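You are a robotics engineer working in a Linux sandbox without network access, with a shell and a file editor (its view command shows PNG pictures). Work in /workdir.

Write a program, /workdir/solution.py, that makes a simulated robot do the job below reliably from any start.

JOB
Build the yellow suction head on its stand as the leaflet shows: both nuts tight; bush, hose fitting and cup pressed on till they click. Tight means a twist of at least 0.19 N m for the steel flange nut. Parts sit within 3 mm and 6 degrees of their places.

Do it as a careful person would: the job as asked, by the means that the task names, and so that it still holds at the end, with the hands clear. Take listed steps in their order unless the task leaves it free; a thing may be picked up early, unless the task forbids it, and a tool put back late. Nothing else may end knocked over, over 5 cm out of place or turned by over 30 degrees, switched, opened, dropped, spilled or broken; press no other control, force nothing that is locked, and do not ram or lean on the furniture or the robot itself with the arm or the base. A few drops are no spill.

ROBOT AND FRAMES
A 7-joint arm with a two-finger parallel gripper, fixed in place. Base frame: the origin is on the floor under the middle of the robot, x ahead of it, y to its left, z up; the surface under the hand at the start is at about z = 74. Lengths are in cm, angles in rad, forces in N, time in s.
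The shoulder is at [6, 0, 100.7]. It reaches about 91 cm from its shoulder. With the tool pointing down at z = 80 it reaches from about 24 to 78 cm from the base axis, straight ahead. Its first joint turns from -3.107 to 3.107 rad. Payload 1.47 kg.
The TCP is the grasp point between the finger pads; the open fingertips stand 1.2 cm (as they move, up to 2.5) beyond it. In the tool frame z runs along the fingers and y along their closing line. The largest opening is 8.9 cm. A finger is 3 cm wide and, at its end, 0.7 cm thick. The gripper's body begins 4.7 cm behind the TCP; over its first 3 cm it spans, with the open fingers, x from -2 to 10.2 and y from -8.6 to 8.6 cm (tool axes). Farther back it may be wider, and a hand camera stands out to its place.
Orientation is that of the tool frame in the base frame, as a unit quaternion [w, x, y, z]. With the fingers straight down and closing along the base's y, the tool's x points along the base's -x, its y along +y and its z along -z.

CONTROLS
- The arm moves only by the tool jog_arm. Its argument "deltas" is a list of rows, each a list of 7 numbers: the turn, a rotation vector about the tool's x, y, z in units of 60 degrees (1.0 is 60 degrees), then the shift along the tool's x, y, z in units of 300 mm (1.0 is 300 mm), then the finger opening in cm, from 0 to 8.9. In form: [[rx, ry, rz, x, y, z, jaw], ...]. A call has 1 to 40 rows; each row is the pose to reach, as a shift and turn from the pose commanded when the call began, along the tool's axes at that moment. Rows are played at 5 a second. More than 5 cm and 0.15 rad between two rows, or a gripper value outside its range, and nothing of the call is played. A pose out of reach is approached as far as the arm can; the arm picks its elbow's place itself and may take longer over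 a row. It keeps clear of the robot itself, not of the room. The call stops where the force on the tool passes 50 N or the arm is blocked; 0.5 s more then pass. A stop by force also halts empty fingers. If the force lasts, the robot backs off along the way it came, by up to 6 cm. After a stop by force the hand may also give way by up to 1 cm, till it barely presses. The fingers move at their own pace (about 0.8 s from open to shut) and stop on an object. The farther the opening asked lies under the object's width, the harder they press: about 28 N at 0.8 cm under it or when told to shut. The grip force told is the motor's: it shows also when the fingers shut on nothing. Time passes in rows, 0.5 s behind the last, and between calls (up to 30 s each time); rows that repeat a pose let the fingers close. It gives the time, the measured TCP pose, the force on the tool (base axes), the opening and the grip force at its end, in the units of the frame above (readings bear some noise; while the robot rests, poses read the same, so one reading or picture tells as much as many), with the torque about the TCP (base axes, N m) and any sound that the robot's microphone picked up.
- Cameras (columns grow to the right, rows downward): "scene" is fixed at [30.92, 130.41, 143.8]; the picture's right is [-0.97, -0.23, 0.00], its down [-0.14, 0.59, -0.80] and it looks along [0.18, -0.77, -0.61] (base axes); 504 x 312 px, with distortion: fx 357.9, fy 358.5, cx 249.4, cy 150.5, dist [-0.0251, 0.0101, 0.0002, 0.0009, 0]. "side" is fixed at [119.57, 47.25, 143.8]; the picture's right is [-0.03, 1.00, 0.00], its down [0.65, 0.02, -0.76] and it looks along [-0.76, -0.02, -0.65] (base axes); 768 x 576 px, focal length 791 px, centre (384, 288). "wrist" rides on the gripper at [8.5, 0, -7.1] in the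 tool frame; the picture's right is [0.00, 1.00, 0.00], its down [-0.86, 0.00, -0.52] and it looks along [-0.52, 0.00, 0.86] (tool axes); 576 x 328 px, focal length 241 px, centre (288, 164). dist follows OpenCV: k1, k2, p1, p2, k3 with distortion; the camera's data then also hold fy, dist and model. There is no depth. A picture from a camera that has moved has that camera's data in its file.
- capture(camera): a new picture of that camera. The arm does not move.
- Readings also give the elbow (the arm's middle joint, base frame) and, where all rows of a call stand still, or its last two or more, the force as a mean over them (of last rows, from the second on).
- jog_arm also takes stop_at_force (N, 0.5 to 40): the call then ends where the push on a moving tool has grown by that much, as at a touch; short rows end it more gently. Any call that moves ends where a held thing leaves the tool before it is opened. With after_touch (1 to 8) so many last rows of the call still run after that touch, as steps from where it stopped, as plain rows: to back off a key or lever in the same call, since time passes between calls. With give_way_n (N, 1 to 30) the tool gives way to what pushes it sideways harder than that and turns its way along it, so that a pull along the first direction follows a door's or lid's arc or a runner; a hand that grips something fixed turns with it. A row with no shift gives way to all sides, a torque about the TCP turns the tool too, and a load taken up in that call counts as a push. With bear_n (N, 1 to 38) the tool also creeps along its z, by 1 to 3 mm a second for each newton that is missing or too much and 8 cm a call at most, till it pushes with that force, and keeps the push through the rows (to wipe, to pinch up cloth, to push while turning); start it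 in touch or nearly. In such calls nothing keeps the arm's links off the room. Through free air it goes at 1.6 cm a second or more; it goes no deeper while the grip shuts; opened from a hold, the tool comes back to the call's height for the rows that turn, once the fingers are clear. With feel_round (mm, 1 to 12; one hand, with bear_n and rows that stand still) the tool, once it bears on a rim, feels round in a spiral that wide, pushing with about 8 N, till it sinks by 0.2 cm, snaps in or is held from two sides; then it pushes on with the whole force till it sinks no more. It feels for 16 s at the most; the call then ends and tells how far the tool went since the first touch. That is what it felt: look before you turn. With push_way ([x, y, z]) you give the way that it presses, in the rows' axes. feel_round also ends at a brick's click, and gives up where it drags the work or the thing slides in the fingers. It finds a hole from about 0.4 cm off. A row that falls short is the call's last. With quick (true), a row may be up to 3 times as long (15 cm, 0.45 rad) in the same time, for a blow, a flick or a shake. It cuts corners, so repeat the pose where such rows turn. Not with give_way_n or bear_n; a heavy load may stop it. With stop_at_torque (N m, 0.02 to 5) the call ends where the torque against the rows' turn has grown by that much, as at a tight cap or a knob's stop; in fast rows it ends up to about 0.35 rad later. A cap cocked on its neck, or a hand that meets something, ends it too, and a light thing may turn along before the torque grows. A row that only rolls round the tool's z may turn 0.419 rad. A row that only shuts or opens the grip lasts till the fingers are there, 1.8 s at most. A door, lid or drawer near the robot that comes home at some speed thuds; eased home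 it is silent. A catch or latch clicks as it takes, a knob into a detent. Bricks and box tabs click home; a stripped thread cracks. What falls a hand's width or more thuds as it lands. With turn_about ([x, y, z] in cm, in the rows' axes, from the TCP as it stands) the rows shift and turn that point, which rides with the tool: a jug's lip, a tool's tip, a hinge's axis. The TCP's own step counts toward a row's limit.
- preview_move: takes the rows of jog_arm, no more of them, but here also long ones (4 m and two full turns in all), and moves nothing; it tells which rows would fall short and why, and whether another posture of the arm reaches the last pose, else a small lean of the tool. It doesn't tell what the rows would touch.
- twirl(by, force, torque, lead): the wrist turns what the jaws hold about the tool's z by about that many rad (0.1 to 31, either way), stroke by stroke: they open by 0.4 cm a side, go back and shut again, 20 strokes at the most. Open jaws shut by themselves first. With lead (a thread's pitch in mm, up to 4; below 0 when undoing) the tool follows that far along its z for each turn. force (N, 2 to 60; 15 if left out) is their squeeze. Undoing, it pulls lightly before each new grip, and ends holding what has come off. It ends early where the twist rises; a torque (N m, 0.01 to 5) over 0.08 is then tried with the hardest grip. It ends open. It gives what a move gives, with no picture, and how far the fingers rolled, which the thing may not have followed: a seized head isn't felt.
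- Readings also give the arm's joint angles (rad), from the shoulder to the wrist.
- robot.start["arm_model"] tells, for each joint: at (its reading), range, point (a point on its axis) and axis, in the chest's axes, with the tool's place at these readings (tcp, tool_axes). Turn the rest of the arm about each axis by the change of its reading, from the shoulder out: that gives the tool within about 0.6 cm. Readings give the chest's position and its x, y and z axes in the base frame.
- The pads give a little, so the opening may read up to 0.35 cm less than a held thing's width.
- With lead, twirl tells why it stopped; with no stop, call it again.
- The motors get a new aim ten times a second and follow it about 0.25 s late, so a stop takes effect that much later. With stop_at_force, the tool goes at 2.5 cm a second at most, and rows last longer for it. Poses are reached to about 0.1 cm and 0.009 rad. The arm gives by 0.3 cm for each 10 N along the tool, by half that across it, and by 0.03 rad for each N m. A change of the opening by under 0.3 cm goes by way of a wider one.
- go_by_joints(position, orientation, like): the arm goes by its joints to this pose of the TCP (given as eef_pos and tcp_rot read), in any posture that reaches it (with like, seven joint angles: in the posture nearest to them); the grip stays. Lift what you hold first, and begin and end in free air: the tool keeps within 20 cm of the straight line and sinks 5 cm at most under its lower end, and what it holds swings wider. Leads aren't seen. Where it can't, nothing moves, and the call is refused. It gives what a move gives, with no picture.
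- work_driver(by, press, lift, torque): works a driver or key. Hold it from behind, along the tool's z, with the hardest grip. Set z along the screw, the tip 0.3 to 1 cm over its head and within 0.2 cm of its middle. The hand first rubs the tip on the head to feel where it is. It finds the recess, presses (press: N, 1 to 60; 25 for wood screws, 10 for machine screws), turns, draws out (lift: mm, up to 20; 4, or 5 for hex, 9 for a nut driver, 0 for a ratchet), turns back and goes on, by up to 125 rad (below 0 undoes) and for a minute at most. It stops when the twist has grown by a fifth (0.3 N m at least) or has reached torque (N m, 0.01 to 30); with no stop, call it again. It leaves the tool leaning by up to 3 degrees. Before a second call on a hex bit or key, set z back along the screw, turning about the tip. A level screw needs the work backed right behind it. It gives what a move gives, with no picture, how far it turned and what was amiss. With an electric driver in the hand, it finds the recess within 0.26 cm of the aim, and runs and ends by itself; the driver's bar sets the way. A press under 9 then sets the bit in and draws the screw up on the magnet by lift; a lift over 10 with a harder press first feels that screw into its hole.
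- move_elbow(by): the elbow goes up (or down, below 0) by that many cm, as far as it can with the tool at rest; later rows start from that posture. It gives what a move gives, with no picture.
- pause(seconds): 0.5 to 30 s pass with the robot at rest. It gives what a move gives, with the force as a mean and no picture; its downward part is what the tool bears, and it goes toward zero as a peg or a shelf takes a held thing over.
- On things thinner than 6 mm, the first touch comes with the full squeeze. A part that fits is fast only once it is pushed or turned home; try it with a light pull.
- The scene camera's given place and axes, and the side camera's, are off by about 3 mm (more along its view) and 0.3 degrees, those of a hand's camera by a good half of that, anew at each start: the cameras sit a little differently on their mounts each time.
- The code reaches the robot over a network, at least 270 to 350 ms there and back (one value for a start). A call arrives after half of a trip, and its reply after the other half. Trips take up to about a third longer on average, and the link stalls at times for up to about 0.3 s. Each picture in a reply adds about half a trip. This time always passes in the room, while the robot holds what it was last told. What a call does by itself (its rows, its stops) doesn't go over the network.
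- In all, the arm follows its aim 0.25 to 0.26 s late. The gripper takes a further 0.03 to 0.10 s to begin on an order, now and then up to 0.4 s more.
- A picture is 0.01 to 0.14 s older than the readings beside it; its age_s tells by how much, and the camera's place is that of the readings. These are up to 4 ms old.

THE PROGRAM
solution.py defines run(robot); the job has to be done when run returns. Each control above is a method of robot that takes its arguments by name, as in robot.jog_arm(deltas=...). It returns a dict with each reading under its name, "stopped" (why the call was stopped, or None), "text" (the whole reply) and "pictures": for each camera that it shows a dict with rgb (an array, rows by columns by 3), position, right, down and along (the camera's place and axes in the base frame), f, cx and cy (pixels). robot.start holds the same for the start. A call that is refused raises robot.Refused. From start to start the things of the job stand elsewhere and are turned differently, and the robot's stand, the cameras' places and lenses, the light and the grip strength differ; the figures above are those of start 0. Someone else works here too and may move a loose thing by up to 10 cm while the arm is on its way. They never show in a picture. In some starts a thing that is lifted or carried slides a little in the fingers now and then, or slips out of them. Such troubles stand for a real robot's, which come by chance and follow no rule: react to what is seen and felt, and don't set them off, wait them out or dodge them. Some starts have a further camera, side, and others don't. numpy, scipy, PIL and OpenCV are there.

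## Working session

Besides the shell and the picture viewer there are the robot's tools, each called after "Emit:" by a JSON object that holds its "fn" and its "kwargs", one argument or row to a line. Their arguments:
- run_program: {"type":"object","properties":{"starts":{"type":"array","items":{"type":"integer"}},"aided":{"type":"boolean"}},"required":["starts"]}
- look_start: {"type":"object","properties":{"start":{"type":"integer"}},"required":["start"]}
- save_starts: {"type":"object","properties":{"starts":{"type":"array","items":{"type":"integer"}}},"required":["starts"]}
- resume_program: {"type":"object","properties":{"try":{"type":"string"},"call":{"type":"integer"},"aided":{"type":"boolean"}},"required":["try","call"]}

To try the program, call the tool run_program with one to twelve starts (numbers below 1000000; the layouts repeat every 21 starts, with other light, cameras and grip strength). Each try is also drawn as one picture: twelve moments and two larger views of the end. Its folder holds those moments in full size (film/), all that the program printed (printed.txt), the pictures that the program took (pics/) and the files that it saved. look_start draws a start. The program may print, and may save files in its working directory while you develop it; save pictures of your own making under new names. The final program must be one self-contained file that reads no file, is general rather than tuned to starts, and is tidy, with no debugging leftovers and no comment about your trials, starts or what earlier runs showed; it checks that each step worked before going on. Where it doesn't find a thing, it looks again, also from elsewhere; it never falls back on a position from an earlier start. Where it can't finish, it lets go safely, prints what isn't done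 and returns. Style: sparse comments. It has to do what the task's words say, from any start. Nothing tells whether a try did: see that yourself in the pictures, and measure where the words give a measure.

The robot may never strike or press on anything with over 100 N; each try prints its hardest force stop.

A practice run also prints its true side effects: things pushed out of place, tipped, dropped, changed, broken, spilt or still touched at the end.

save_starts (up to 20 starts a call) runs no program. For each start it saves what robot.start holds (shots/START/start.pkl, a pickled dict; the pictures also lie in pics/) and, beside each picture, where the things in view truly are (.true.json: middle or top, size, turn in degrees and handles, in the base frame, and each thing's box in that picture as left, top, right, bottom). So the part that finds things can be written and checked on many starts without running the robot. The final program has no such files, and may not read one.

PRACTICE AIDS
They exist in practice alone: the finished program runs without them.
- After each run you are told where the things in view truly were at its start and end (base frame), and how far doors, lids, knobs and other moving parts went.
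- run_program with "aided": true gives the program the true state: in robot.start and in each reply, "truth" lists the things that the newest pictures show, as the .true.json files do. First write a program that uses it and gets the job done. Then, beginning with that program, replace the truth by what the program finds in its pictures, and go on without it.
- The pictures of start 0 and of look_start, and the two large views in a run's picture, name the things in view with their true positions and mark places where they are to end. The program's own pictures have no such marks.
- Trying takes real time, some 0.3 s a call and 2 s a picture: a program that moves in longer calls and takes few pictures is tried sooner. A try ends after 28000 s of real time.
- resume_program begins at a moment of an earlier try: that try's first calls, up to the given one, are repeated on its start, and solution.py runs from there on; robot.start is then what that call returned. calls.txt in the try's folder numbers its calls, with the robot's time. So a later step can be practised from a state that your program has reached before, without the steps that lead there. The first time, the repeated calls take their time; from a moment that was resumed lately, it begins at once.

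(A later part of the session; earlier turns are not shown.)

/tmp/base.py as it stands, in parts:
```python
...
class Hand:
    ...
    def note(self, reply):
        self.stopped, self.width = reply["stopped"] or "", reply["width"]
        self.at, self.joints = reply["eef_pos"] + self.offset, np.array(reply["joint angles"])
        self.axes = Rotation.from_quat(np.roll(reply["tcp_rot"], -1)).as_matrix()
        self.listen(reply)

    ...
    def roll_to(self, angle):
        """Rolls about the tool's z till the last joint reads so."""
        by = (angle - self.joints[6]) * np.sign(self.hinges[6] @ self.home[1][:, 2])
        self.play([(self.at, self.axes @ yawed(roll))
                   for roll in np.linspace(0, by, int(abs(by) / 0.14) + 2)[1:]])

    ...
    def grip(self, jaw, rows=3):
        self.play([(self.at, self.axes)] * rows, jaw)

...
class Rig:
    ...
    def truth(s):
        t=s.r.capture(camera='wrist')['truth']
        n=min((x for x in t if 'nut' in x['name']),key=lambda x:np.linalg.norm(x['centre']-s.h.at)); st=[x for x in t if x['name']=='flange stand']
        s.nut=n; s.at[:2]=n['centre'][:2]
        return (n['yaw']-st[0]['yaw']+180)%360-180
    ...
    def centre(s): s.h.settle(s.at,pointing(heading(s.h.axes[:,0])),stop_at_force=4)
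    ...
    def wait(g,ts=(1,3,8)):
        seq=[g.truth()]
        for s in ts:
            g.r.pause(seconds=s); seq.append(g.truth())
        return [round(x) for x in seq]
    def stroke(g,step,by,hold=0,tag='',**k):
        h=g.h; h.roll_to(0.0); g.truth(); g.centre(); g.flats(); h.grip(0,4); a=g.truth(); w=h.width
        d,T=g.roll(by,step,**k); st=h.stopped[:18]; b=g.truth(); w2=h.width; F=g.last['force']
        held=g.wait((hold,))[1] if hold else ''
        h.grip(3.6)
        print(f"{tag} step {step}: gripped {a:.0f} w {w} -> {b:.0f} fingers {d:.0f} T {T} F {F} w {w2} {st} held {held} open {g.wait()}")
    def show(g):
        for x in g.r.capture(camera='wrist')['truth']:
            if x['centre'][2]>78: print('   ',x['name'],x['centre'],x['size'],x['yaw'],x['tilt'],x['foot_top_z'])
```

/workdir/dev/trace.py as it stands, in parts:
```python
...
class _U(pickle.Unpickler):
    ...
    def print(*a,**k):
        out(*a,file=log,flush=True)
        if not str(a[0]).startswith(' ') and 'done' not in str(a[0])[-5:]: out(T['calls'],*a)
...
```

```bash
cd /workdir; cat src/b_view.py; sed -n 1,200p src/c_find.py
```

```text
LENS_AT = np.array([8.5, 0.0, -7.1])
LENS_AXES = np.array([[0, 1, 0], [-0.8558, 0, -0.5174], [-0.5174, 0, 0.8558]]).T


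class View:
    """A picture of the hand camera. mount corrects the camera's place and turn."""

    def __init__(self, picture, opening, mount, white=None):
        self.given = (np.array(picture["position"], float),
                      np.array([picture[k] for k in ("right", "down", "along")], float).T)
        self.f = picture["f"]
        self.middle = np.array([picture["cx"], picture["cy"]]) - 0.5
        self.remount(mount)
        self.rgb = np.asarray(picture["rgb"], np.float32)
        self.free = np.ones(self.rgb.shape[:2], np.uint8)
        for box in finger_boxes(opening):
            seen = (box_points(box, 9) - LENS_AT) @ LENS_AXES
            corners = np.round(self.middle + self.f * seen[:, :2] / seen[:, 2:]).astype(np.int32)
            cv2.fillConvexPoly(self.free, cv2.convexHull(corners), 0)
        self.free = cv2.erode(self.free, np.ones((11, 11), np.uint8), borderValue=0)
        pixels = self.rgb[self.free > 0][::7]
        level = np.percentile(pixels.mean(1), 75)
        bright = pixels[pixels.mean(1) >= level]
        palest = np.median(bright[bright[:, 2] >= np.median(bright[:, 2])], axis=0)
        self.white = np.maximum(palest, 60) if white is None else white
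        smooth = cv2.GaussianBlur(self.rgb * (200 / max(level, 60)), (0, 0), 0.6)
        self.gx = cv2.Scharr(smooth, -1, 1, 0, scale=1 / 32)
        self.gy = cv2.Scharr(smooth, -1, 0, 1, scale=1 / 32)
        xx, yy, xy = (self.gx ** 2).mean(2), (self.gy ** 2).mean(2), (self.gx * self.gy).mean(2)
        norm = self.free / (xx + yy + 0.4 * cv2.GaussianBlur(xx + yy, (0, 0), 1.5) + 4.0 ** 2)
        self.edges = np.dstack([(xx - yy) * norm, 2 * xy * norm]).astype(np.float32)

    @cached_property
    def soft_edges(self):
        return cv2.GaussianBlur(self.edges, (0, 0), 1.2)

    @cached_property
    def corners(self):
        """High where edges run all ways."""
        size = np.linalg.norm(self.edges, axis=2)
        total, aligned = (cv2.GaussianBlur(x, (0, 0), 6)
                          for x in (size ** 2, self.edges * size[..., None]))
        return total - np.linalg.norm(aligned, axis=2)

    def remount(self, mount):
        place, axes = self.given
        self.eye, self.axes = place + axes @ mount[:3], axes @ turn(mount[3:6])

    def project(self, points):
        seen = (points - self.eye) @ self.axes
        return self.middle + self.f * seen[..., :2] / np.maximum(seen[..., 2:], 0.5)

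    def read(self, image, pixels):
        pixels = np.asarray(pixels, np.float32)
        flat = pixels.reshape(-1, pixels.shape[-2] if pixels.ndim > 1 else 1, 2)
        values = cv2.remap(image, flat, None, cv2.INTER_LINEAR)
        return values.reshape(pixels.shape[:-1] + image.shape[2:])

    def shows(self, points):
        return self.read(self.free, self.project(points)) > 0

    def trace(self, shape, axes, origin):
        """A shape's outline: its own points, their pixels, normals and lengths in pixels."""
        points, tangents = shape.outline(np.linalg.solve(axes, self.eye - origin))
        pixels = self.project(points @ axes.T + origin)
        step = self.project((points + 0.01 * tangents) @ axes.T + origin) - pixels
        return points, pixels, unit(step[:, ::-1] * [1, -1]), 10 * np.hypot(*step.T)

    def nearest_edges(self, pixels, normals, reach):
        """Along each normal: the offset of the best edge, its weight and its bright side."""
        steps = np.arange(-reach - 0.5, reach + 0.6, 0.5)
        probes = pixels[:, None] + steps[:, None] * normals[:, None]
        gx, gy = self.read(self.gx, probes), self.read(self.gy, probes)
        nx, ny = normals.T[:, :, None, None]
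        across, along = gx * nx + gy * ny, gx * ny - gy * nx
        size = np.sqrt((across ** 2).mean(2))
        peak = (size[:, 1:-1] >= size[:, :-2]) & (size[:, 1:-1] > size[:, 2:])
        merit = peak * np.sqrt(size[:, 1:-1]) * np.exp(-0.7 * (steps[1:-1] / reach) ** 2)
        rows, best = np.arange(len(pixels)), merit.argmax(1) + 1
        a, b, c = (size[rows, best + k] for k in (-1, 0, 1))
        offset = steps[best] + np.clip(0.25 * (a - c) / np.minimum(a - 2 * b + c, -1e-6), -0.5, 0.5)
        weight = b ** 2 / (b ** 2 + 4 * (along[rows, best] ** 2).mean(1) + 8.0 ** 2)
        weight *= peak.any(1) * self.read(self.free, pixels)
        return offset, weight, np.sign(across[rows, best].sum(1))


def doubled(normals):
    nx, ny = normals.T
    return np.c_[nx * nx - ny * ny, 2 * nx * ny]


def support(views, bodies):
    """The share of the bodies' outlines that lies on edges in the pictures."""
    found = total = 1e-6
    for view in views:
        for body in bodies:
            _, pixels, normals, lengths = view.trace(*body)
            found += lengths @ np.sum(view.read(view.edges, pixels) * doubled(normals), axis=1)
            total += lengths @ view.read(view.free, pixels)
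    return found / total


def refine(views, build, start, spread, reaches=(3, 2, 1.5, 1.5), remount=False):
    """Moves the bodies of build(x) onto the edges; with remount, x ends with the camera's mount."""
    x, spread = np.array(start, float), np.array(spread, float)
    for reach in reaches:
        terms = []
        for view in views:
            if remount:
                view.remount(x[-6:])
            for index, body in enumerate(build(x)):
                points, pixels, normals, _ = view.trace(*body)
                offset, weight, bright = view.nearest_edges(pixels, normals, reach)
                good = weight > 0.1
                terms.append((view, index, points[good], normals[good],
                              (np.sum(pixels * normals, axis=1) + offset)[good],
                              weight[good], bright[good]))
        weights = np.concatenate([t[5] for t in terms])
        bright = np.concatenate([t[6] for t in terms])

        def misfit(values):
            bodies = build(values)
            if remount:
                for each in views:
                    each.remount(values[-6:])
            return np.concatenate([
                np.sum(v.project(p @ bodies[i][1].T + bodies[i][2]) * n, axis=1) - aim
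                for v, i, p, n, aim, _, _ in terms])

        errors = misfit(x)
        # The last column is the bloom that shifts every edge toward its dark side.
        slopes = np.column_stack([(misfit(x + d) - errors) * 100 for d in np.diag(spread / 100)]
                                 + [0.3 * bright])
        prior = np.r_[(x - start) / spread, 0]
        step = np.zeros(len(prior))
        for _ in range(6):
            w = weights / (1 + ((errors + slopes @ step) / (0.3 * reach)) ** 2) ** 2
            step = -np.linalg.solve(slopes.T @ (slopes * w[:, None]) + np.eye(len(step)),
                                    slopes.T @ (w * errors) + prior)
        x = x + step[:-1] * spread
    if remount:
        for view in views:
            view.remount(x[-6:])
    return x


def stepped(bore, *steps):
    z = -sum(height for _, height in steps) / 2
    section = [(bore, z)]
    for radius, height in steps:
        section += [(radius, z), (radius, z + height)]
        z += height
    return section + [(bore, z)]


class Kind:
    """A part: its shape, the tilts at which it rests, and the stretch of its axis that is gripped.

    same: the turns about its axis that leave it the same. across: those at which it can be gripped.
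    """

    def __init__(self, name, shape, width, grip, rests=(0,), colour="grey", same=range(0, 360, 15),
                 across=(0,)):
        self.name, self.shape, self.width, self.grip, self.colour = name, shape, width, grip, colour
        self.rests, self.same, self.across = np.radians(rests), np.radians(same), np.radians(across)
        self.flat = isinstance(shape, Plate)


# The stand's frame: origin on the board under the flange's middle, x the way the head points.
STUDS = ((0.0, -2.5), (0.0, 2.5))
FITTING_HOLE, BUSH_HOLE = (6.8, 0.0), (11.5, 0.0)
TABLE, BASE_TOP, FLANGE_TOP, DISC_TOP, ARM_TOP, STUD_TOP = -0.8, 1.2, 5.0, 5.8, 6.8, 7.8
TABLE_EDGE = -13.6
HOLDERS = ((18.8, 1.8, 1.2, 2.2), (24.8, 1.8, 1.1, 1.2))

STUD_HOLES = [(*xy, 0.32) for xy in STUDS]
DISC = Kind("flange disc", Plate([(0, 0, 3.39)], 0.78, STUD_HOLES, 0.15),
            6.8, (-0.8, 0), same=(0, 180), across=range(5, 360, 10))
ARM = Kind("suction arm", Plate([(0, 0, 3.7), (*BUSH_HOLE, 1.6)], 0.95,
                                STUD_HOLES + [(*FITTING_HOLE, 0.41), (*BUSH_HOLE, 0.71)]),
           7.4, (-1.0, 0), same=(0,), across=(0, -8, 8, 172, 180, 188))
NUT = Kind("flange nut", Turned(stepped(0.3, (0.75, 0.5), (1.17, 0.9))),
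           2.35, (-0.2, 0.7), (0, 52, 90, 180))
FITTING = Kind("hose fitting", Turned(stepped(0, (0.39, 0.9), (0.8, 1.6), (0.69, 0.4))[:-1]
                                      + [(0.3, 1.45), (0.3, 0.3), (0, 0.3)]),
               1.6, (-0.55, 1.05), (0, 90, 180), "blue")
BUSH = Kind("guide bush", Turned(stepped(0.42, (0.68, 0.9), (1.1, 1.1))),
            2.25, (-0.1, 1.0), (0, 65, 90, 180), "brass")
STEM = Kind("cup stem", Hexed(stepped(0, (0.39, 2.1), (0.78, 1.4), (0.28, 0.75))),
            1.72, (0, 1.4), (0, 79, 90))
CUP = Kind("suction cup", Turned([(0.3, -1.1), (0.78, -1.1), (0.78, -0.2), (1.08, 0.05), (0.7, 0.3),
                                  (1.24, 1.08), (0.3, 0.2)]), 2.5, (0.4, 1.4), (0, 78, 180))

BASE = Plate(oblong(-4.97, 13.97, -4.77, 4.77, 0.1), 1.1)
BOARD = Plate(oblong(-16.2, 27.8, -12.2, 7.8, 1.4), 0.7, spacing=0.8)
FLANGE = Turned(stepped(0, (3.57, 0.9)), 0.15)
STUD = Turned(stepped(0, (0.3, 2.8)))
STAND = ([(BASE, (0, 0, 1.15)), (FLANGE, (0, 0, 4.5)), (BOARD, (0, 0, -0.05))]
         + [(STUD, (*xy, 6.4)) for xy in STUDS]
         + [(Turned(stepped(0.45, (r, h))), (x, y, h / 2)) for x, y, r, h in HOLDERS])
WORK_AREA = (-19.0, 40.0, -13.4, 22.0)


def block(x0, x1, y0, y1, top, foot=-9.0):
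    return [(x0 + x1) / 2, (y0 + y1) / 2, (x1 - x0) / 2, (y1 - y0) / 2, 0, foot, top]


def post(x, y, radius, top, foot=-9.0):
    return [x, y, 0, 0, radius, foot, top]


SURFACES = [block(-80, 90, TABLE_EDGE, 90, TABLE), block(-16.2, 27.8, -12.2, 7.8, 0),
            block(29.3, 75, -12.2, 7.8, 0), block(-5, 14, -4.8, 4.8, BASE_TOP),
            post(0, 0, 3.6, FLANGE_TOP, 4.0)]
RAILS = [block(-13.4, -11, 1.6, 2.4, 0.8), block(-14.2, -10.2, -8.4, -7.6, 0.8)]
LEAFLET = [block(-60, -18, -11.5 + 0.575 * (top - 0.6), 11, top) for top in np.arange(0, 23, 2.0)]
NEIGHBOURS = [block(-14, 14, 19.3, 70, 6.6), block(-30, 40, 36, 90, 14),
              block(13, 23, 18.4, 30, 0.9), block(31, 37.5, -12, 7, 1.6),
              block(37.5, 75, -12, 7, 5)]
OBSTACLES = ([post(0, 0, 2.5, 4.0)] + [post(*xy, 0.3, STUD_TOP, 4.0) for xy in STUDS]
             + [post(*holder) for holder in HOLDERS] + RAILS + LEAFLET + NEIGHBOURS)


def distances(solids, points):
    """From each point to each solid; below zero inside."""
    x, y, half_x, half_y, radius, foot, top = np.array(solids, np.float32).T
    points = np.asarray(points, np.float32)
    dx, dy = abs(points[..., :1] - x) - half_x, abs(points[..., 1:2] - y) - half_y
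    flat = np.sqrt(np.maximum(dx, 0) ** 2 + np.maximum(dy, 0) ** 2)
    flat += np.minimum(np.maximum(dx, dy), 0) - radius
    tall = np.maximum(foot - points[..., 2:], points[..., 2:] - top)
    outside = np.sqrt(np.maximum(flat, 0) ** 2 + np.maximum(tall, 0) ** 2)
    return outside + np.minimum(np.maximum(flat, tall), 0)


def distance_to(solids, points):
    return distances(solids, points).min(-1)


class Part:
    """Where a thing is, and how well the pictures bear that out."""

    def __init__(self, kind, axes, origin, merit=0.0):
        self.kind, self.axes, self.origin, self.merit = kind, axes, np.array(origin, float), merit
        self.shape, self.axis = kind.shape, axes[:, 2]
        self.tilt = between(self.axis, UP)
        self.body = self.shape, self.axes, self.origin


def likeliest(parts):
    return max(parts, key=lambda part: part.merit, default=None)


class Bench:
    """The stand's frame and all that stands around it."""

    def __init__(self, yaw, origin):
        self.yaw, self.axes, self.origin = yaw, yawed(yaw), np.array(origin, float)
        self.parts = []

    def world(self, *local):
        return self.origin + self.axes @ local

    def local(self, points):
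        return (points - self.origin) @ self.axes

    def shifted(self, x):
        return Bench(self.yaw + x[3], self.origin + x[:3])

    def bodies(self):
        return [(shape, self.axes, self.world(*at)) for shape, at in STAND]

    def posts_of(self, part):
        at, axes = self.local(part.origin), self.axes.T @ part.axes
        if part.kind is DISC:
            return [post(*at[:2], 3.4, at[2], at[2] - 0.8)]
        if part.kind is ARM:
            return [post(*(at + axes[:, 0] * 11.5 * s)[:2], 3.7 - 2.1 * s, at[2], at[2] - 1.0)
                    for s in np.linspace(0, 1, 9)]
        shape = part.shape
        low, high = at[2] - shape.drop(part.axis), at[2] + shape.drop(-part.axis)
        return [post(*(at + axes[:, 2] * z)[:2], shape.radius, high, low)
                for z in (0.6 * shape.low, 0.6 * shape.high)]

    def surfaces(self):
        return SURFACES + [p for part in self.parts if part.kind.flat for p in self.posts_of(part)]

    def solids(self, but=()):
        return SURFACES + OBSTACLES + [p for part in self.parts if part not in but
                                       for p in self.posts_of(part)]

    def gap_under(self, part):
        points = self.local(part.shape.skin @ part.axes.T + part.origin)
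        return float(distance_to(self.surfaces() + RAILS, points).min())

    def plausible(self, part):
        """Near 1 for a part that rests on something, less for one that floats or is sunk in."""
        at = self.local(part.origin)
        if part.kind in (STEM, FITTING) and any(apart(at, holder) < 0.5 for holder in HOLDERS):
            return 1.0
        off = max(abs(self.gap_under(part)) - 0.15, 0)
        return (1 if part.tilt < 0.25 else 0.93) / (1 + (off / 0.4) ** 2)

    def grounded(self, part):
        """The part at the height of what it rests on, if that is about where it shows."""
        gap = self.gap_under(part)
        return Part(part.kind, part.axes, part.origin - (abs(gap) < 0.22) * gap * UP, part.merit)

    def near(self, point, within=2.0):
        return [part for part in self.parts if np.linalg.norm(part.origin - point) < within]

    def in_sight(self, eye, point, but=()):
        ray = point + np.arange(1.5, 16, 0.7)[:, None] * unit(eye - point)
        solids = [s for s in self.solids(but) if s[4] != 0.3]
        return distance_to(solids, self.local(ray)).min() > 0.45

    def seeing(self, views, point, but=(), most=6):
        around = point + np.array([[0.6, 0.6, 0], [-0.6, 0.6, 0], [0.6, -0.6, 0], [-0.6, -0.6, 0]])
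        good = [v for v in views if v.shows(around).all() and self.in_sight(v.eye, point, but)]
        return sorted(good, key=lambda v: np.linalg.norm(v.eye - point))[:most]


def plan_grid(x0, x1, y0, y1, z, step):
    x, y = np.meshgrid(np.arange(x0, x1, step), np.arange(y0, y1, step))
    return np.dstack([x, y, np.full(x.shape, z)])


def level_bodies(bodies, x):
    """The bodies, shifted by x[:3] and turned by x[3] about the first one's origin."""
    spin, pivot = yawed(x[3]), bodies[0][2]
    return [(shape, spin @ axes, pivot + x[:3] + spin @ (origin - pivot))
            for shape, axes, origin in bodies]


def find_stand(view, board_z):
    """Looks for the stand's dark base with the round flange on it."""
    step = 0.25
    grid = plan_grid(view.eye[0] - 50, view.eye[0] + 50, view.eye[1] - 50, view.eye[1] + 50,
                     board_z + 1, step)
    grey = np.log(view.read(view.rgb, view.project(grid)).mean(2) + 25)
    grey = np.where(view.shows(grid), grey, np.median(grey[view.shows(grid)])).astype(np.float32)
    patch = plan_grid(-13, 13.1, -13, 13.1, 0, step)
    guesses = []
    for yaw in degrees_range(0, 180, 4):
        x, y = abs(patch @ yawed(yaw)).transpose(2, 0, 1)[:2]
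        inner = (x < 9.5) & (y < 4.8)
```

```bash
cd /workdir; diff /tmp/base.py <(cat src/a_geom.py src/b_view.py src/c_find.py src/d_hand.py); echo ------; diff /tmp/base.py solution.py; ls runs | tail -30
```

```text
1002,1035d1001
< 
< np.set_printoptions(precision=2,suppress=True,linewidth=200)
< class Rig:
<     def __init__(s,robot,z=84.62):
<         s.r=robot; s.h=Hand(robot); s.at=np.r_[s.h.at[:2],z]
<     def truth(s):
<         t=s.r.capture(camera='wrist')['truth']
<         n=min((x for x in t if 'nut' in x['name']),key=lambda x:np.linalg.norm(x['centre']-s.h.at)); st=[x for x in t if x['name']=='flange stand']
<         s.nut=n; s.at[:2]=n['centre'][:2]
<         return (n['yaw']-st[0]['yaw']+180)%360-180
<     def yaw(s): return np.degrees(heading(s.h.axes[:,0]))
<     def centre(s): s.h.settle(s.at,pointing(heading(s.h.axes[:,0])),stop_at_force=4)
<     def roll(s,a,step,jaw=None,pre=0,**k):
<         h=s.h; h.jaw=h.jaw if jaw is None else jaw
<         n=max(1,int(abs(a)/step)); y=s.yaw()
<         r=s.r.jog_arm(deltas=[[0,0,0,0,0,0,h.jaw]]*pre+[[0,0,a*(i+1)/n/(np.pi/3),0,0,0,h.jaw] for i in range(n)],**k); h.note(r); s.last=r
<         if r.get('heard'): print('HEARD',r['heard'])
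<         return wrap(y-s.yaw(),360),r['torque'][2]
<     def flats(g):
<         g.truth(); g.roll(-np.radians(wrap(g.nut['yaw']-g.yaw(),36)),0.1); g.centre()
<     def wait(g,ts=(1,3,8)):
<         seq=[g.truth()]
<         for s in ts:
<             g.r.pause(seconds=s); seq.append(g.truth())
<         return [round(x) for x in seq]
<     def stroke(g,step,by,hold=0,tag='',**k):
<         h=g.h; h.roll_to(0.0); g.truth(); g.centre(); g.flats(); h.grip(0,4); a=g.truth(); w=h.width
<         d,T=g.roll(by,step,**k); st=h.stopped[:18]; b=g.truth(); w2=h.width; F=g.last['force']
<         held=g.wait((hold,))[1] if hold else ''
<         h.grip(3.6)
<         print(f"{tag} step {step}: gripped {a:.0f} w {w} -> {b:.0f} fingers {d:.0f} T {T} F {F} w {w2} {st} held {held} open {g.wait()}")
<     def show(g):
<         for x in g.r.capture(camera='wrist')['truth']:
<             if x['centre'][2]>78: print('   ',x['name'],x['centre'],x['size'],x['yaw'],x['tilt'],x['foot_top_z'])
------
1035a1036,1042
> def run(robot):
>     g=Rig(robot); h=g.h; g.truth()
>     for k in range(6):
>         g.centre(); h.grip(1.05,5); r=robot.twirl(by=18,force=20,torque=0.28,lead=1.0); h.note(r)
>         print(re.findall(r'rolled: ([-\d.]+)\nstrokes: (\d+)',r['text']),h.stopped[-40:],g.wait(),g.nut['centre'])
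>         if h.stopped: break
>     g.stroke(0.04,0.35); g.stroke(0.04,0.6)
032_start400
032_start401
032_start402
032_start403
032_start404
032_start405
032_start406
032_start407
032_start408
032_start409
032_start410
032_start411
033_start406
034_start406
035_start406
036_start406
037_start406
038_start406
039_start406
040_start406
041_start406
042_start406
043_start406
044_start406
045_start406
046_start406
047_start406
048_start411
049_start411
050_start406
```

Emit:
{"fn": "resume_program", "kwargs": {
  "try": "032_start407",
  "call": 195,
  "aided": true
}}

```text
start 407: the program ran to its end; ended at 697 s after 52 calls; force stops 0; side effects: none; picture: runs/051_start407/film.png
truly, at the start (base frame, cm): flange disc middle [43.3, 32.0, 75.2], turned 131.0 degrees; suction arm middle [21.8, 57.6, 76.1], turned 45.0 degrees; cup stem middle [34.3, 59.1, 76.9], turned 134.0 degrees; steel flange nut middle [38.8, 56.4, 75.0], turned -71.0 degrees; steel flange nut middle [53.8, 45.1, 74.7], turned 86.0 degrees; guide bush middle [27.4, 44.8, 75.8], turned 56.0 degrees; hose fitting middle [53.7, 34.9, 76.2], turned 122.0 degrees; suction cup middle [49.2, 50.6, 75.1], turned 18.0 degrees; flange stand middle [35.3, 47.7, 78.7], turned -45.0 degrees; suction head leaflet middle [4.1, 73.8, 85.1], turned -44.0 degrees; suction head board middle [34.6, 45.3, 75.5], turned -45.0 degrees
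truly, at the end (base frame, cm): flange disc middle [31.9, 50.6, 80.2], turned 136.0 degrees; suction arm middle [35.4, 47.3, 81.1], turned -44.0 degrees; cup stem middle [35.0, 56.5, 75.6], turned 111.0 degrees; steel flange nut middle [38.8, 56.4, 75.0], turned -71.0 degrees; steel flange nut middle [30.2, 48.8, 82.3], turned 100.0 degrees; guide bush middle [27.4, 44.7, 75.8], turned 56.0 degrees; hose fitting middle [53.7, 34.8, 76.2], turned 122.0 degrees; suction cup middle [49.2, 50.6, 75.1], turned 18.0 degrees; flange stand middle [35.2, 47.5, 78.7], turned -44.0 degrees; suction head board middle [34.6, 45.2, 75.5], turned -45.0 degrees; grey spacer middle [56.8, 54.5, 74.8], turned -45.0 degrees; grey spacer middle [61.0, 58.7, 74.8], turned -45.0 degrees; metal card middle [62.0, 53.8, 74.3], turned -45.0 degrees; metal card middle [62.1, 53.8, 74.2], turned -45.0 degrees; metal card middle [62.1, 53.7, 74.0], turned -45.0 degrees; riser block middle [50.3, 21.7, 75.4], turned -43.0 degrees
[('0.0', '0')] the jaws are shut, and hold nothing [145, 145, 145, 145] [30.4, 49.0, 82.3]
 step 0.04: gripped 145 w 0.0 -> 145 fingers 20 T 0.01 F [-0.2, 0.2, -0.3] w 0.0  held  open [145, 145, 145, 145]
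 step 0.04: gripped 145 w 2.28 -> 144 fingers 35 T 0.04 F [-1.5, 0.3, 0.5] w 2.31  held  open [144, 144, 144, 144]
```

```bash
cd /workdir; sed -n 200,484p src/c_find.py
```

```text
        inner = (x < 9.5) & (y < 4.8)
        outer = (x < 11) & (y < 6.3) & ~inner
        inner &= (x > 8) | (y > 3.3)
        kernel = outer / outer.sum() - inner / inner.sum()
        contrast = cv2.filter2D(grey, -1, kernel.astype(np.float32))
        for _ in range(3):
            _, best, _, cell = cv2.minMaxLoc(contrast)
            guesses.append((best, yaw, grid[cell[1], cell[0]]))
            cv2.circle(contrast, cell, 25, 0, -1)
    tried, found = [], []
    for _, yaw, middle in sorted(guesses, key=lambda g: -g[0]):
        if len(tried) < 6 and all(apart(middle, other) > 5 for other in tried):
            tried.append(middle)
            for way in (yaw, yaw + np.pi):
                guess = Bench(way, middle - yawed(way) @ [4.5, 0, 1])
                bench = guess.shifted(refine([view], lambda x: guess.shifted(x).bodies()[:3],
                                             np.zeros(4), [1, 1, 0.5, 0.05], (6, 4, 3, 2, 1.5)))
                bodies = bench.bodies()
                stand, board = support([view], bodies[:2]), support([view], bodies[2:3])
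                found.append((min(stand, board + 0.1), bench))
    merit, bench = max(found, key=lambda f: f[0])
    return bench if merit > 0.33 and view.shows(bench.world(4.5, 0, 1)) else None


def calibrate(views, bench, mount):
    """Fits the stand, the flat parts and the camera's mount to all pictures at once."""
    groups = [bench.bodies()] + [[part.body] for part in bench.parts]

    def build(x):
        return [body for k, group in enumerate(groups) for body in level_bodies(group, x[4 * k:])]

    spread = [0.4, 0.4, 0.4, 0.02] * len(groups) + [0.2, 0.2, 0.4, 0.004, 0.004, 0.004]
    reaches = (3, 2, 1.5, 1.5) if bench.parts else (6, 5, 4, 3, 3, 2, 1.5)
    x = refine(views, build, np.r_[np.zeros(4 * len(groups)), mount], spread, reaches, True)
    fitted = bench.shifted(x)
    fitted.parts = [Part(part.kind, *body[1:], part.merit)
                    for part, body in zip(bench.parts, build(x)[len(STAND):])]
    return fitted, x[-6:]


def fit_plate(views, part, reaches=(4, 3, 2, 1.5, 1.5), rise=0.1, lean=0.004):
    def build(x):
        return [(part.shape, part.axes @ turn(x[3:]), part.origin + x[:3])]

    body = build(refine(views, build, np.zeros(6), [0.5, 0.5, rise, lean, lean, 0.15], reaches))[0]
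    return Part(part.kind, *body[1:], support(views, [body]))


def sweep(view, body, shifts):
    """The edge support of a body at each of many shifts, and its outline's length."""
    _, pixels, normals, lengths = view.trace(*body)
    moved = view.project(body[2] + shifts) - view.project(body[2])
    values = view.read(view.soft_edges, pixels + moved[:, None]).reshape(len(shifts), -1)
    return values @ (doubled(normals) * lengths[:, None]).ravel(), lengths.sum()


def find_plate(views, bench, kind):
    """Searches the work area for the disc or the arm, lying flat."""
    step, found, plate = 0.25, [], kind.shape
    heights = (1.8, 1.0, 0.2) if kind is ARM else (0.8, 0.0, 1.8)
    yaws = degrees_range(0, 360, 3) if kind is ARM else [0.0]
    for height in heights:
        grid = plan_grid(*WORK_AREA, height, step)
        points = grid @ bench.axes.T + bench.origin
        shown = np.array([v.shows(points) for v in views])
        plans = sum(v.read(v.rgb, v.project(points)) * s[..., None] for v, s in zip(views, shown))
        plan = plans / np.maximum(shown.sum(0), 1)[..., None]
        plan = cv2.GaussianBlur(plan.astype(np.float32), (0, 0), 0.8)
        gx, gy = (cv2.Scharr(plan, -1, *d, scale=1 / 32) for d in ((1, 0), (0, 1)))
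        xx, yy, xy = (gx ** 2).mean(2), (gy ** 2).mean(2), (gx * gy).mean(2)
        edges = np.dstack([xx - yy, 2 * xy]) / (xx + yy + 5.0 ** 2)[..., None]
        guesses = []
        for yaw in yaws:
            cells = np.round(plate.rim @ yawed(yaw).T / step).astype(int)
            half = abs(cells).max()
            mask = np.zeros((2 * half + 1, 2 * half + 1, 2), np.float32)
            tangents = plate.along @ yawed(yaw).T
            mask[cells[:, 1] + half, cells[:, 0] + half] = -doubled(tangents[:, :2])
            score = sum(cv2.filter2D(edges[..., k], -1, mask[..., k], borderType=0) for k in (0, 1))
            score[np.hypot(grid[..., 0], grid[..., 1]) < 6] = 0
            _, best, _, cell = cv2.minMaxLoc(score)
            guesses.append((best, yaw, points[cell[1], cell[0]]))
        _, yaw, at = max(guesses, key=lambda g: g[0])
        near = bench.seeing(views, at, bench.parts)
        if not near:
            continue
        part = fit_plate(near, Part(kind, yawed(bench.yaw + yaw), at), rise=0.3)
        if part.merit < 0.55:
            leaning = [Part(kind, part.axes @ turn(lean * way), part.origin)
                       for way in np.eye(3)[:2] for lean in (-0.2, -0.1, 0.1, 0.2)]
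            part = likeliest([part] + [fit_plate(near, p, rise=0.4, lean=0.05) for p in leaning])
        if kind is DISC:
            turns = [Part(DISC, part.axes @ yawed(spin), part.origin)
                     for spin in degrees_range(0, 180, 3)]
            part = fit_plate(near, max(turns, key=lambda p: support(near, [p.body])), (2, 1.5, 1.5))
        found.append(part)
    best = likeliest(found)
    return best if best and best.merit > 0.4 else None


def colours_at(views, part):
    """The shares of brass, blue, dark and overexposed pixels on a part."""
    low = min(part.kind.grip[0], 0)
    high = part.shape.high if part.kind is FITTING else min(part.kind.grip[1], part.shape.high)
    cloud = np.vstack([ring(0.6 * part.shape.radius, z, 0.3)[0] for z in np.linspace(low, high, 5)])
    samples = [[1, 1, 1, 0]]
    for view in views:
        at = view.project(cloud @ part.axes.T + part.origin)
        pixels = view.read(view.rgb, at)[view.read(view.free, at) > 0]
        samples.append(np.c_[pixels / view.white, pixels[:, :2].min(1) > 240])
    red, _, blue, glare = np.vstack(samples).T
    return (np.mean((blue < 0.33 * red) & (red > 0.25)), np.mean(blue > 1.5 * red + 0.08),
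            np.mean(np.maximum(red, blue) < 0.33), np.mean(glare))


def rate(views, part):
    """How well the pictures bear a small part out."""
    brass, blue, dark, glare = colours_at(views, part)
    fits = {"brass": brass > 0.25 - 0.22 * glare,
            "blue": blue > 0.04 or (dark > 0.5 and part.tilt > 1),
            "grey": brass < 0.3 and blue < 0.08}[part.kind.colour]
    length = np.mean([v.trace(*part.body)[3].sum() * np.linalg.norm(v.eye - part.origin) / v.f
                      for v in views])
    return support(views, [part.body]) * (length / 15) ** 0.3 * (1 if fits else 0.4)


def fit_part(views, part, reaches=(3, 2, 1.5, 1.5), rise=0.15, lean=0.1):
    def build(x):
        return [(part.shape, part.axes @ turn(x[3:]), part.origin + x[:3])]

    spin = 0.1 if part.kind is STEM else 0.001
    body = build(refine(views, build, np.zeros(6), [0.3, 0.3, rise, lean, lean, spin], reaches))[0]
    fitted = Part(part.kind, *body[1:])
    fitted.merit = rate(views, fitted)
    return fitted


def at_rest(part):
    """The part at the resting tilt that it is nearest to, if it is near one."""
    rest = min(part.kind.rests, key=lambda tilt: abs(tilt - part.tilt))
    if abs(rest - part.tilt) > (0.04 if part.kind.flat else 0.15 if np.sin(rest) < 0.1 else 0.07):
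        return part
    level = turn(unit(swing(UP, part.axis)) * (rest - part.tilt))
    return Part(part.kind, level @ part.axes, part.origin, part.merit)


def fit_again(views, part):
    if part.kind.flat:
        return at_rest(fit_plate(views, part, (3, 2, 1.5, 1.5), lean=0.03))
    part = at_rest(fit_part(views, part))
    return at_rest(fit_part(views, part, (2, 1.5), lean=0.005))


def fit_held(view, part, tool):
    """Follows a part that may have slid, swung or rolled between the pads.

    A small part's shift along the line of sight doesn't show. What shows is taken for a slide
    downward if it is much, and for a level shift if it is little.
    """
    kind, closing = part.kind, tool[:, 1]
    pivot = part.origin + np.mean(kind.grip) * part.axis
    across = unit(np.cross(closing, pivot - view.eye))
    sight = np.cross(closing, across)

    def build(x):
        lean = turn(closing * x[2] + np.cross(closing, part.axis) * x[3])
        middle = pivot + x[0] * across + x[1] * sight + x[5] * closing
        return [(part.shape, lean @ part.axes @ yawed(x[4]), middle + lean @ (part.origin - pivot))]

    def worth(x):
        return support([view], build(x)) - abs(x) @ [0.1, 0.1, 0.3, 0.3, 0, 0.1]

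    sideways = {CUP: (0, -0.26, 0.26), STEM: (0, -0.13, 0.13)}.get(kind, (0,))
    spread = ([0.1, 0.15, 0.05, 0.01, 0.02, 0.06] if kind.flat
              else [0.1, 1e-3, 0.05, 0.05 if kind is CUP else 1e-3, 1e-3, 0.06])
    tips = np.arange(-4, 5) * 0.06 if kind.flat else np.arange(-2, 3) * 0.15
    x = max((refine([view], build, [far, 0, tip, side, spin, 0], spread, (5, 3, 2, 1.5, 1.5))
             for far, tip, side, spin in product((0, -0.25, 0.25, -0.55, 0.55), tips, sideways,
                                                 part.shape.spins[::2])), key=worth)
    if kind is DISC:
        x = max((refine([view], build, [*each[:4], spin, aside], spread)
                 for each in (x, x * [0, 0, 1, 0, 0, 0]) for spin in np.arange(-0.18, 0.19, 0.03)
                 for aside in (-0.08, 0, 0.08)), key=worth)
    merit = support([view], build(x))
    if not kind.flat:
        share = across[2] ** 2 + 0.05 if abs(x[0]) > 0.14 else -sight[2] ** 2 - 0.05
        x[1], x[4] = x[0] * sight[2] * across[2] / share, 0
    return Part(kind, *build(x)[0][1:], merit)


def follow(views, bench):
    """The stand is loose and may have been nudged."""
    def build(x):
        return bench.shifted(x).bodies()[:2]

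    fits = [refine(views, build, [x, y, 0, 0], [0.15, 0.15, 0.002, 0.02], (4, 3, 2, 1.5, 1.5))
            for x in (0, -0.35, 0.35) for y in (0, -0.35, 0.35)]
    best = max(fits, key=lambda x: support(views, build(x)) - 0.05 * np.linalg.norm(x))
    return best * (np.linalg.norm(best * [1, 1, 0, 8]) > 0.12)


def recognise(views, bench, spot, kinds, span=1.2):
    """The best pose of each kind of part resting near a spot, best first."""
    at, surfaces = bench.local(spot), bench.surfaces()
    blocking = surfaces + OBSTACLES
    feet = np.vstack([plan_grid(at[0] - span, at[0] + span, at[1] - span, at[1] + span, top, 0.15)
                      .reshape(-1, 3) for top in sorted({round(s[6], 2) for s in surfaces})])
    feet = feet[(distance_to(surfaces, feet - 0.1 * UP) < 0.2)
                & (distance_to(blocking, feet + 0.6 * UP) > 0.3)]
    shifts = feet @ bench.axes.T + bench.origin - spot
    found = []
    for kind in kinds:
        guesses = [(9.0, Part(kind, yawed(spin), bench.world(x, y, h - kind.grip[0])))
                   for x, y, _, h in HOLDERS for spin in kind.shape.spins[::2]
                   if kind in (STEM, FITTING) and apart(at, (x, y)) < 2 * span]
        for tilt in kind.rests if len(feet) else ():
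            scores = []
            yaws = degrees_range(0, 360, 8 if kind is STEM else 15)
            for yaw in yaws if np.sin(tilt) > 0.1 else kind.shape.spins:
                axes = tilted(yaw, tilt)
                origin = spot + shifts.mean(0) + kind.shape.drop(axes[:, 2]) * UP
                around = shifts - shifts.mean(0)
                sums = [sweep(v, (kind.shape, axes, origin), around) for v in views]
                score = sum(s for s, _ in sums) / sum(n for _, n in sums)
                scores.append((score.max(), Part(kind, axes, origin + around[score.argmax()])))
            guesses += sorted(scores, key=lambda g: -g[0])[:2]
        guesses = [g for _, g in sorted(guesses, key=lambda g: -g[0])[:4]]
        if guesses:
            fitted = [fit_part(views, g, (4, 3, 2, 1.5, 1.5)) for g in guesses]
            for part in fitted:
                part.merit *= bench.plausible(part)
            found.append(likeliest(fitted))
    return sorted(found, key=lambda p: -p.merit)


def likely_spots(views, bench, most=36):
    """Places where the pictures agree on edges that run all ways."""
    step, maps, grids = 0.25, [], []
    for height in (0.0, 0.8, 1.8, ARM_TOP + 0.7):
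        grid = plan_grid(*WORK_AREA[:2], WORK_AREA[2] - 0.5, WORK_AREA[3], height, step)
        points = grid @ bench.axes.T + bench.origin
        total, count = 0, 0
        for view in views:
            corners = np.maximum(view.read(view.corners, view.project(points)), 0)
            weight = view.shows(points) / np.linalg.norm(points - view.eye, axis=2) ** 4
            total = total + weight * np.sqrt(corners)
            count = count + weight
        borne = height < FLANGE_TOP or distance_to(bench.surfaces(), grid) < 1.0
        maps.append(borne * total / (count + 3e-7))
        grids.append(points)
    score, level = np.max(maps, axis=0).astype(np.float32), np.argmax(maps, axis=0)
    spots = []
    while len(spots) < most:
        _, best, _, cell = cv2.minMaxLoc(score)
        if best < 0.16:
            break
        spots.append(grids[level[cell[1], cell[0]]][cell[1], cell[0]])
        cv2.circle(score, cell, 8, 0, -1)
    return spots


def possible_parts(views, bench, kinds):
    """All that might be a small part, the likeliest first."""
    options, spots = [], likely_spots(views, bench)
    if any(part.kind is ARM and bench.local(part.origin)[2] > FLANGE_TOP for part in bench.parts):
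        spots += [bench.world(x, y, BASE_TOP + 0.5)
                  for x in (4, 6.2, 8.4, 10.6, 12.8) for y in (-2.2, 0, 2.2)]
    for spot in spots:
        near = bench.seeing(views, spot + 0.5 * UP, most=4)
        if len(near) >= 2:
            options += recognise(near, bench, spot, kinds)
    return sorted((p for p in options if p.merit > 0.17), key=lambda p: -p.merit)


def choose_parts(options, wanted, known):
    """One place for each wanted kind, as far as the options go."""
    wanted, chosen = list(wanted), []
    for part in options:
        if part.kind in wanted and all(np.linalg.norm(part.origin - other.origin) > 1.9
                                       for other in chosen + known):
            wanted.remove(part.kind)
            chosen.append(part)
    return chosen
```

```bash
cd /workdir; for r in 046_start406 047_start406 050_start406 049_start411; do echo == $r; cut -c1-210 runs/$r/printed.txt | head -30; done; sed -n 135,165p runs/032_start406/calls.txt | cut -c1-150
```

```text
== 046_start406
2.0
step 0.14 tq 0.1 from 59 to 13 open 13 fingers 46 slip 0 T -0.01 w 2.29 stopped in row 11
step 0.14 tq 0.15 from 60 to -1 open 1 fingers 61 slip -0 T 0.02 w 2.28 stopped in row 12
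step 0.14 tq 0.2 from 60 to -7 open -6 fingers 68 slip 1 T 0.01 w 2.29 stopped in row 13
step 0.14 tq 0.25 from 59 to -30 open -25 fingers 90 slip 1 T 0.06 w 2.3 stopped in row 17
step 0.14 tq 0.3 from 60 to -27 open -23 fingers 88 slip 1 T 0.04 w 2.33 stopped in row 16
step 0.14 tq 0.36 from 53 to -44 open -34 fingers 133 slip 36 T 0.07 w 2.28 
step 0.14 tq 0.1 from 60 to 13 open 13 fingers 47 slip -0 T 0.0 w 2.28 stopped in row 11
step 0.14 tq 0.15 from 60 to 7 open 8 fingers 53 slip -0 T -0.07 w 2.27 stopped in row 12
step 0.14 tq 0.2 from 60 to -17 open -14 fingers 78 slip 1 T 0.03 w 2.29 stopped in row 14
step 0.14 tq 0.25 from 60 to -19 open -15 fingers 79 slip 0 T -0.03 w 2.27 stopped in row 15
step 0.14 tq 0.3 from 60 to -23 open -18 fingers 83 slip 0 T -0.02 w 2.28 stopped in row 16
step 0.14 tq 0.36 from 60 to -41 open -34 fingers 133 slip 32 T -0.03 w 2.3 
from 0 to -24 fingers 26 T 0.11 w 2.31 F [2.6, 0.1, 5.1]
from -8 to -31 fingers 26 T 0.12 w 2.34 F [2.1, 2.0, -2.3]
from -8 to -32 fingers 26 T 0.14 w 2.33 F [0.0, -0.1, -0.4]
from -8 to -31 fingers 26 T 0.15 w 2.35 F [-2.5, 1.6, 0.3]
from -21 to -45 fingers 26 T 0.11 w 2.31 F [-3.9, -2.9, 3.1]
from -30 to -47 fingers 26 T 0.07 w 2.4 F [-0.8, -0.3, -0.8]
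from -21 to -34 fingers 26 T -0.04 w 2.35 F [5.2, -0.6, -2.8]
from -22 to -44 fingers 26 T 0.06 w 2.32 F [-0.3, 0.3, -3.2]
from -31 to -49 fingers 26 T 0.1 w 2.36 F [-0.5, -3.7, -0.3]
from -29 to -29 fingers 26 T 0.09 w 2.33 F [2.8, 1.1, 0.2]
from -29 to -29 fingers 26 T 0.05 w 2.36 F [0.0, 1.2, -1.4]
from -29 to -30 fingers 25 T 0.12 w 2.37 F [-0.1, -2.7, 0.5]
== 047_start406
2.0
step 0.04: rolled back 2 aligned 2 gripped 2 w 2.29 -> -22 fingers 26 T 0.15 w 2.32 open, waiting [-18.0, -12.0, -10.0, -10.0, -10.0]
step 0.04: rolled back -10 aligned -10 gripped -10 w 2.29 -> -32 fingers 25 T 0.09 w 2.31 open, waiting [-28.0, -17.0, -5.0, -4.0, -4.0]
step 0.04: rolled back -4 aligned -4 gripped -4 w 2.26 -> -41 fingers 46 T 0.12 w 2.35 open, waiting [-36.0, -28.0, -12.0, -6.0, -6.0]
step 0.14: rolled back -6 aligned -6 gripped -6 w 2.24 -> -38 fingers 46 T 0.07 w 2.39 open, waiting [-31.0, -22.0, -9.0, -4.0, -4.0]
step 0.14: rolled back -4 aligned -4 gripped -4 w 2.27 -> -33 fingers 35 T 0.12 w 2.35 open, waiting [-29.0, -22.0, -9.0, -7.0, -7.0]
step 0.02: rolled back -7 aligned -7 gripped -7 w 2.28 -> -47 fingers 43 T 0.13 w 2.33 open, waiting [-40.0, -28.0, -14.0, -4.0, -4.0]
step 0.02: rolled back -4 aligned -4 gripped -4 w 2.28 -> -44 fingers 43 T 0.08 w 2.33 open, waiting [-40.0, -30.0, -17.0, 0.0, 0.0]
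== 050_start406
    flange disc [32.1, 50.9, 80.2] [6.8, 6.8, 0.8] -45.0 0 [79.8, 80.6]
    suction arm [35.4, 47.5, 81.1] [16.8, 7.4, 1.0] -45.0 1 [80.5, 81.7]
    steel flange nut [30.3, 49.2, 82.3] [2.4, 2.3, 1.4] 175.0 0 [81.6, 83.0]
    flange stand [35.3, 47.7, 78.7] [19.0, 9.6, 7.8] -45.0 0 [74.8, 82.6]
[4, 4, 4, 4]
    flange disc [32.1, 50.9, 80.2] [6.8, 6.8, 0.8] -45.0 0 [79.8, 80.6]
    suction arm [35.4, 47.5, 81.1] [16.8, 7.4, 1.0] -45.0 0 [80.6, 81.6]
    steel flange nut [30.3, 49.2, 82.3] [2.4, 2.3, 1.4] -41.0 0 [81.6, 83.0]
    flange stand [35.3, 47.7, 78.7] [19.0, 9.6, 7.8] -45.0 0 [74.8, 82.6]
 step 0.04: gripped 4 w 2.3 -> -20 fingers 26 T 0.06 F [2.2, -2.1, 5.9] w 2.32  held  open [-16, -9, -1, 1]
hold step 0.04: gripped 1 w 2.28 -> -30 fingers 34 T 0.02 F [-2.2, -5.6, 6.3] w 2.3  held -32 open [-28, -23, -10, -5]
    flange disc [32.1, 50.8, 80.2] [6.8, 6.8, 0.8] -44.0 0 [79.8, 80.6]
    suction arm [35.3, 47.5, 81.1] [16.8, 7.4, 1.0] -45.0 0 [80.6, 81.6]
    steel flange nut [30.3, 49.1, 82.3] [2.4, 2.3, 1.4] -50.0 0 [81.6, 83.0]
    flange stand [35.2, 47.7, 78.7] [19.0, 9.6, 7.8] -45.0 0 [74.8, 82.6]
bear step 0.04: gripped -5 w 2.28 -> -36 fingers 34 T 0.18 F [-1.4, -6.0, 15.3] w 2.32  held  open [-31, -26, -15, -8]
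bear step 0.04: gripped -6 w 2.28 -> -38 fingers 34 T 0.23 F [-1.1, -6.3, 20.0] w 2.28  held  open [-35, -29, -26, -26]
 step 0.04: gripped -16 w 2.37 -> -38 fingers 26 T 0.12 F [-2.6, -2.2, 6.9] w 2.37  held  open [-36, -29, -19, -9]
    flange disc [32.0, 50.8, 80.2] [6.8, 6.8, 0.8] -43.0 0 [79.8, 80.6]
    suction arm [35.3, 47.5, 81.1] [16.8, 7.4, 1.0] -44.0 0 [80.6, 81.6]
    steel flange nut [30.2, 49.0, 82.3] [2.4, 2.3, 1.4] -53.0 0 [81.6, 83.0]
    flange stand [35.2, 47.7, 78.7] [19.0, 9.6, 7.8] -44.0 0 [74.8, 82.6]
== 049_start411
step 0.04: gripped -99 w 2.26 -> -45 fingers -57 T -0.02 w 2.33  open, waiting [-45.0, -45.0, -45.0, -45.0]
step 0.04: gripped -45 w 2.31 -> 12 fingers -57 T -0.01 w 2.31  open, waiting [12.0, 12.0, 12.0, 12.0]
[-76.0, -76.0, -76.0, -76.0]
step 0.04: gripped -76 w 2.3 -> -86 fingers 11 T 0.14 w 2.3  open, waiting [-87.0, -87.0, -87.0, -87.0]
step 0.04: gripped -87 w 2.26 -> -97 fingers 17 T 0.29 w 2.38  open, waiting [-97.0, -97.0, -97.0, -97.0]
step 0.04: gripped -97 w 2.29 -> -97 fingers 26 T 0.12 w 2.38  open, waiting [-97.0, -97.0, -97.0, -97.0]
step 0.04: gripped -97 w 2.27 -> -98 fingers 34 T 0.0 w 2.33  open, waiting [-98.0, -98.0, -98.0, -98.0]
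step 0.04: gripped -98 w 2.3 -> -99 fingers 45 T 0.19 w 2.36  open, waiting [-99.0, -99.0, -99.0, -99.0]
step 0.04: gripped -99 w 2.28 -> -100 fingers 57 T 0.13 w 2.4  open, waiting [-100.0, -100.0, -100.0, -100.0]
step 0.04: gripped -100 w 2.28 -> -100 fingers 25 T 0.05 w 2.36  open, waiting [-100.0, -100.0, -100.0, -100.0]
135 336.8 s jog_arm
136 337.9 s jog_arm
137 339.0 s jog_arm
138 340.0 s jog_arm
139 342.3 s jog_arm
140 402.1 s twirl
141 403.6 s jog_arm
142 405.4 s jog_arm
143 474.4 s twirl
144 475.9 s jog_arm
145 477.8 s jog_arm
146 522.4 s twirl
147 524.1 s jog_arm
148 526.2 s jog_arm
149 528.0 s jog_arm
150 533.8 s jog_arm
151 534.1 s capture
152 538.6 s jog_arm
153 539.0 s capture
154 544.2 s jog_arm
155 544.6 s capture
156 548.1 s jog_arm
157 549.8 s jog_arm
158 550.2 s capture
159 555.5 s jog_arm
160 555.8 s capture
161 560.3 s jog_arm
162 560.6 s capture
163 567.2 s jog_arm
164 569.7 s jog_arm
165 570.7 s jog_arm
```

```bash
cd /workdir; cp /tmp/base.py dev/base_rig.py; cp /tmp/base.py solution.py; cat >> solution.py <<'EOF'
def tw(g,by,tq,lead=1.0,force=20):
    h=g.h; g.truth(); g.centre(); h.grip(1.05,5); r=g.r.twirl(by=by,force=force,torque=tq,lead=lead); h.note(r)
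    print('twirl',by,tq,re.findall(r'rolled: ([-\d.]+)\nstrokes: (\d+)',r['text']),h.stopped[-50:],g.wait(),g.nut['centre'],r.get('heard',''))
def run(robot):
    g=Rig(robot); h=g.h; g.truth()
    tw(g,18,0.08)
    g.stroke(0.04,0.45)
    for k in range(2):
        tw(g,-6.3,0.5,-1.0)
        h.grip(3.6); h.roll_to(0.0)
        tw(g,18,0.08)
        g.stroke(0.04,0.45)
    for k in range(4):
        tw(g,3,0.28)
        g.stroke(0.04,0.45)
    g.show()
EOF
```

```text
(no output)
```

Emit:
{"fn": "resume_program", "kwargs": {
  "try": "032_start406",
  "call": 145,
  "aided": true
}}

```text
start 406: the program ran to its end; ended at 1122 s after 265 calls; force stops 0; side effects: none; picture: runs/052_start406/film.png
truly, at the start (base frame, cm): flange disc middle [43.5, 29.4, 75.2], turned -35.0 degrees; suction arm middle [21.8, 57.6, 76.1], turned 45.0 degrees; cup stem middle [49.1, 42.0, 76.9], turned 102.0 degrees; steel flange nut middle [23.5, 46.8, 75.5], turned -45.0 degrees; steel flange nut middle [27.7, 42.6, 75.5], turned -45.0 degrees; guide bush middle [48.2, 35.2, 75.8], turned -97.0 degrees; hose fitting middle [53.5, 44.9, 75.4], turned 124.0 degrees; suction cup middle [31.9, 38.3, 75.9], turned -45.0 degrees; flange stand middle [35.3, 47.7, 78.7], turned -45.0 degrees; suction head board middle [34.6, 45.3, 75.5], turned -45.0 degrees; riser block middle [50.3, 21.7, 75.4], turned -43.0 degrees
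truly, at the end (base frame, cm): flange disc middle [31.6, 50.1, 80.2], turned -41.0 degrees; suction arm middle [35.0, 46.9, 81.1], turned -43.0 degrees; cup stem middle [49.1, 42.0, 76.9], turned 102.0 degrees; steel flange nut middle [30.0, 48.3, 82.3], turned -51.0 degrees; steel flange nut middle [27.7, 42.6, 75.5], turned -45.0 degrees; guide bush middle [48.2, 35.2, 75.8], turned -97.0 degrees; hose fitting middle [53.5, 44.9, 75.4], turned 124.0 degrees; suction cup middle [32.0, 38.3, 75.9], turned -45.0 degrees; flange stand middle [35.0, 47.2, 78.7], turned -41.0 degrees; suction head board middle [34.6, 45.2, 75.5], turned -45.0 degrees; grey spacer middle [56.8, 54.5, 74.8], turned -45.0 degrees; metal card middle [62.0, 53.8, 74.3], turned -45.0 degrees; grey spacer middle [61.0, 58.7, 74.8], turned -45.0 degrees; metal card middle [62.1, 53.8, 74.2], turned -45.0 degrees; metal card middle [62.1, 53.7, 74.0], turned -45.0 degrees; riser block middle [50.3, 21.7, 75.4], turned -43.0 degrees
twirl 18 0.08 [('3.648', '4')] he twist at the wrist rose to the torque asked for [4, 4, 4, 4] [30.3, 49.2, 82.3] 
 step 0.04: gripped -20 w 2.3 -> -41 fingers 25 T 0.15 F [-5.7, -4.5, 8.1] w 2.37  held  open [-37, -29, -11, -9]
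twirl -6.3 0.5 [('-6.301', '3')]  [-9, -9, -9, -9] [30.3, 49.0, 82.4] 
twirl 18 0.08 [('5.445', '4')] he twist at the wrist rose to the torque asked for [6, 6, 6, 6] [30.3, 49.0, 82.3] 
 step 0.04: gripped 89 w 2.34 -> 63 fingers 26 T 0.0 F [0.3, 1.0, 1.2] w 2.34  held  open [63, 63, 63, 63]
twirl -6.3 0.5 [('-6.301', '3')]  [60, 60, 60, 60] [30.3, 49.0, 82.4] 
twirl 18 0.08 [('6.789', '5')] he twist at the wrist rose to the torque asked for [5, 5, 5, 5] [30.3, 49.0, 82.3] 
 step 0.04: gripped 9 w 2.43 -> -12 fingers 26 T 0.05 F [-1.6, 3.2, -9.1] w 2.43  held  open [-8, -8, -8, -8]
twirl 3 0.28 [('1.134', '2')] he twist at the wrist rose to the torque asked for [-43, -39, -30, -12] [30.2, 48.7, 82.3] 
 step 0.04: gripped 7 w 2.27 -> -17 fingers 25 T 0.13 F [2.4, 0.9, 0.5] w 2.27  held  open [-13, -8, -8, -8]
twirl 3 0.28 [('1.082', '2')] he twist at the wrist rose to the torque asked for [-34, -27, -13, -8] [30.0, 48.4, 82.3] 
 step 0.04: gripped 34 w 2.34 -> 9 fingers 26 T 0.06 F [-0.2, -0.3, -0.3] w 2.27  held  open [9, 9, 9, 9]
twirl 3 0.28 [('0.977', '2')] he twist at the wrist rose to the torque asked for [-23, -19, -7, -7] [30.0, 48.3, 82.3] 
 step 0.04: gripped 36 w 2.41 -> 11 fingers 26 T 0.08 F [-0.2, -2.6, 3.2] w 2.41  held  open [11, 11, 11, 11]
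twirl 3 0.28 [('0.838', '2')] he twist at the wrist rose to the torque asked for [-21, -17, -9, -8] [30.0, 48.3, 82.3] 
 step 0.04: gripped 7 w 2.28 -> -18 fingers 26 T 0.15 F [1.0, -0.1, 0.1] w 2.31  held  open [-15, -11, -10, -10]
    flange disc [31.6, 50.1, 80.2] [6.8, 6.8, 0.8] -41.0 0 [79.8, 80.6]
    suction arm [35.0, 46.9, 81.1] [16.8, 7.4, 1.0] -43.0 0 [80.6, 81.6]
    steel flange nut [30.0, 48.3, 82.3] [2.4, 2.3, 1.4] -51.0 0 [81.6, 83.0]
    flange stand [35.0, 47.2, 78.7] [19.0, 9.6, 7.8] -41.0 0 [74.8, 82.6]
```

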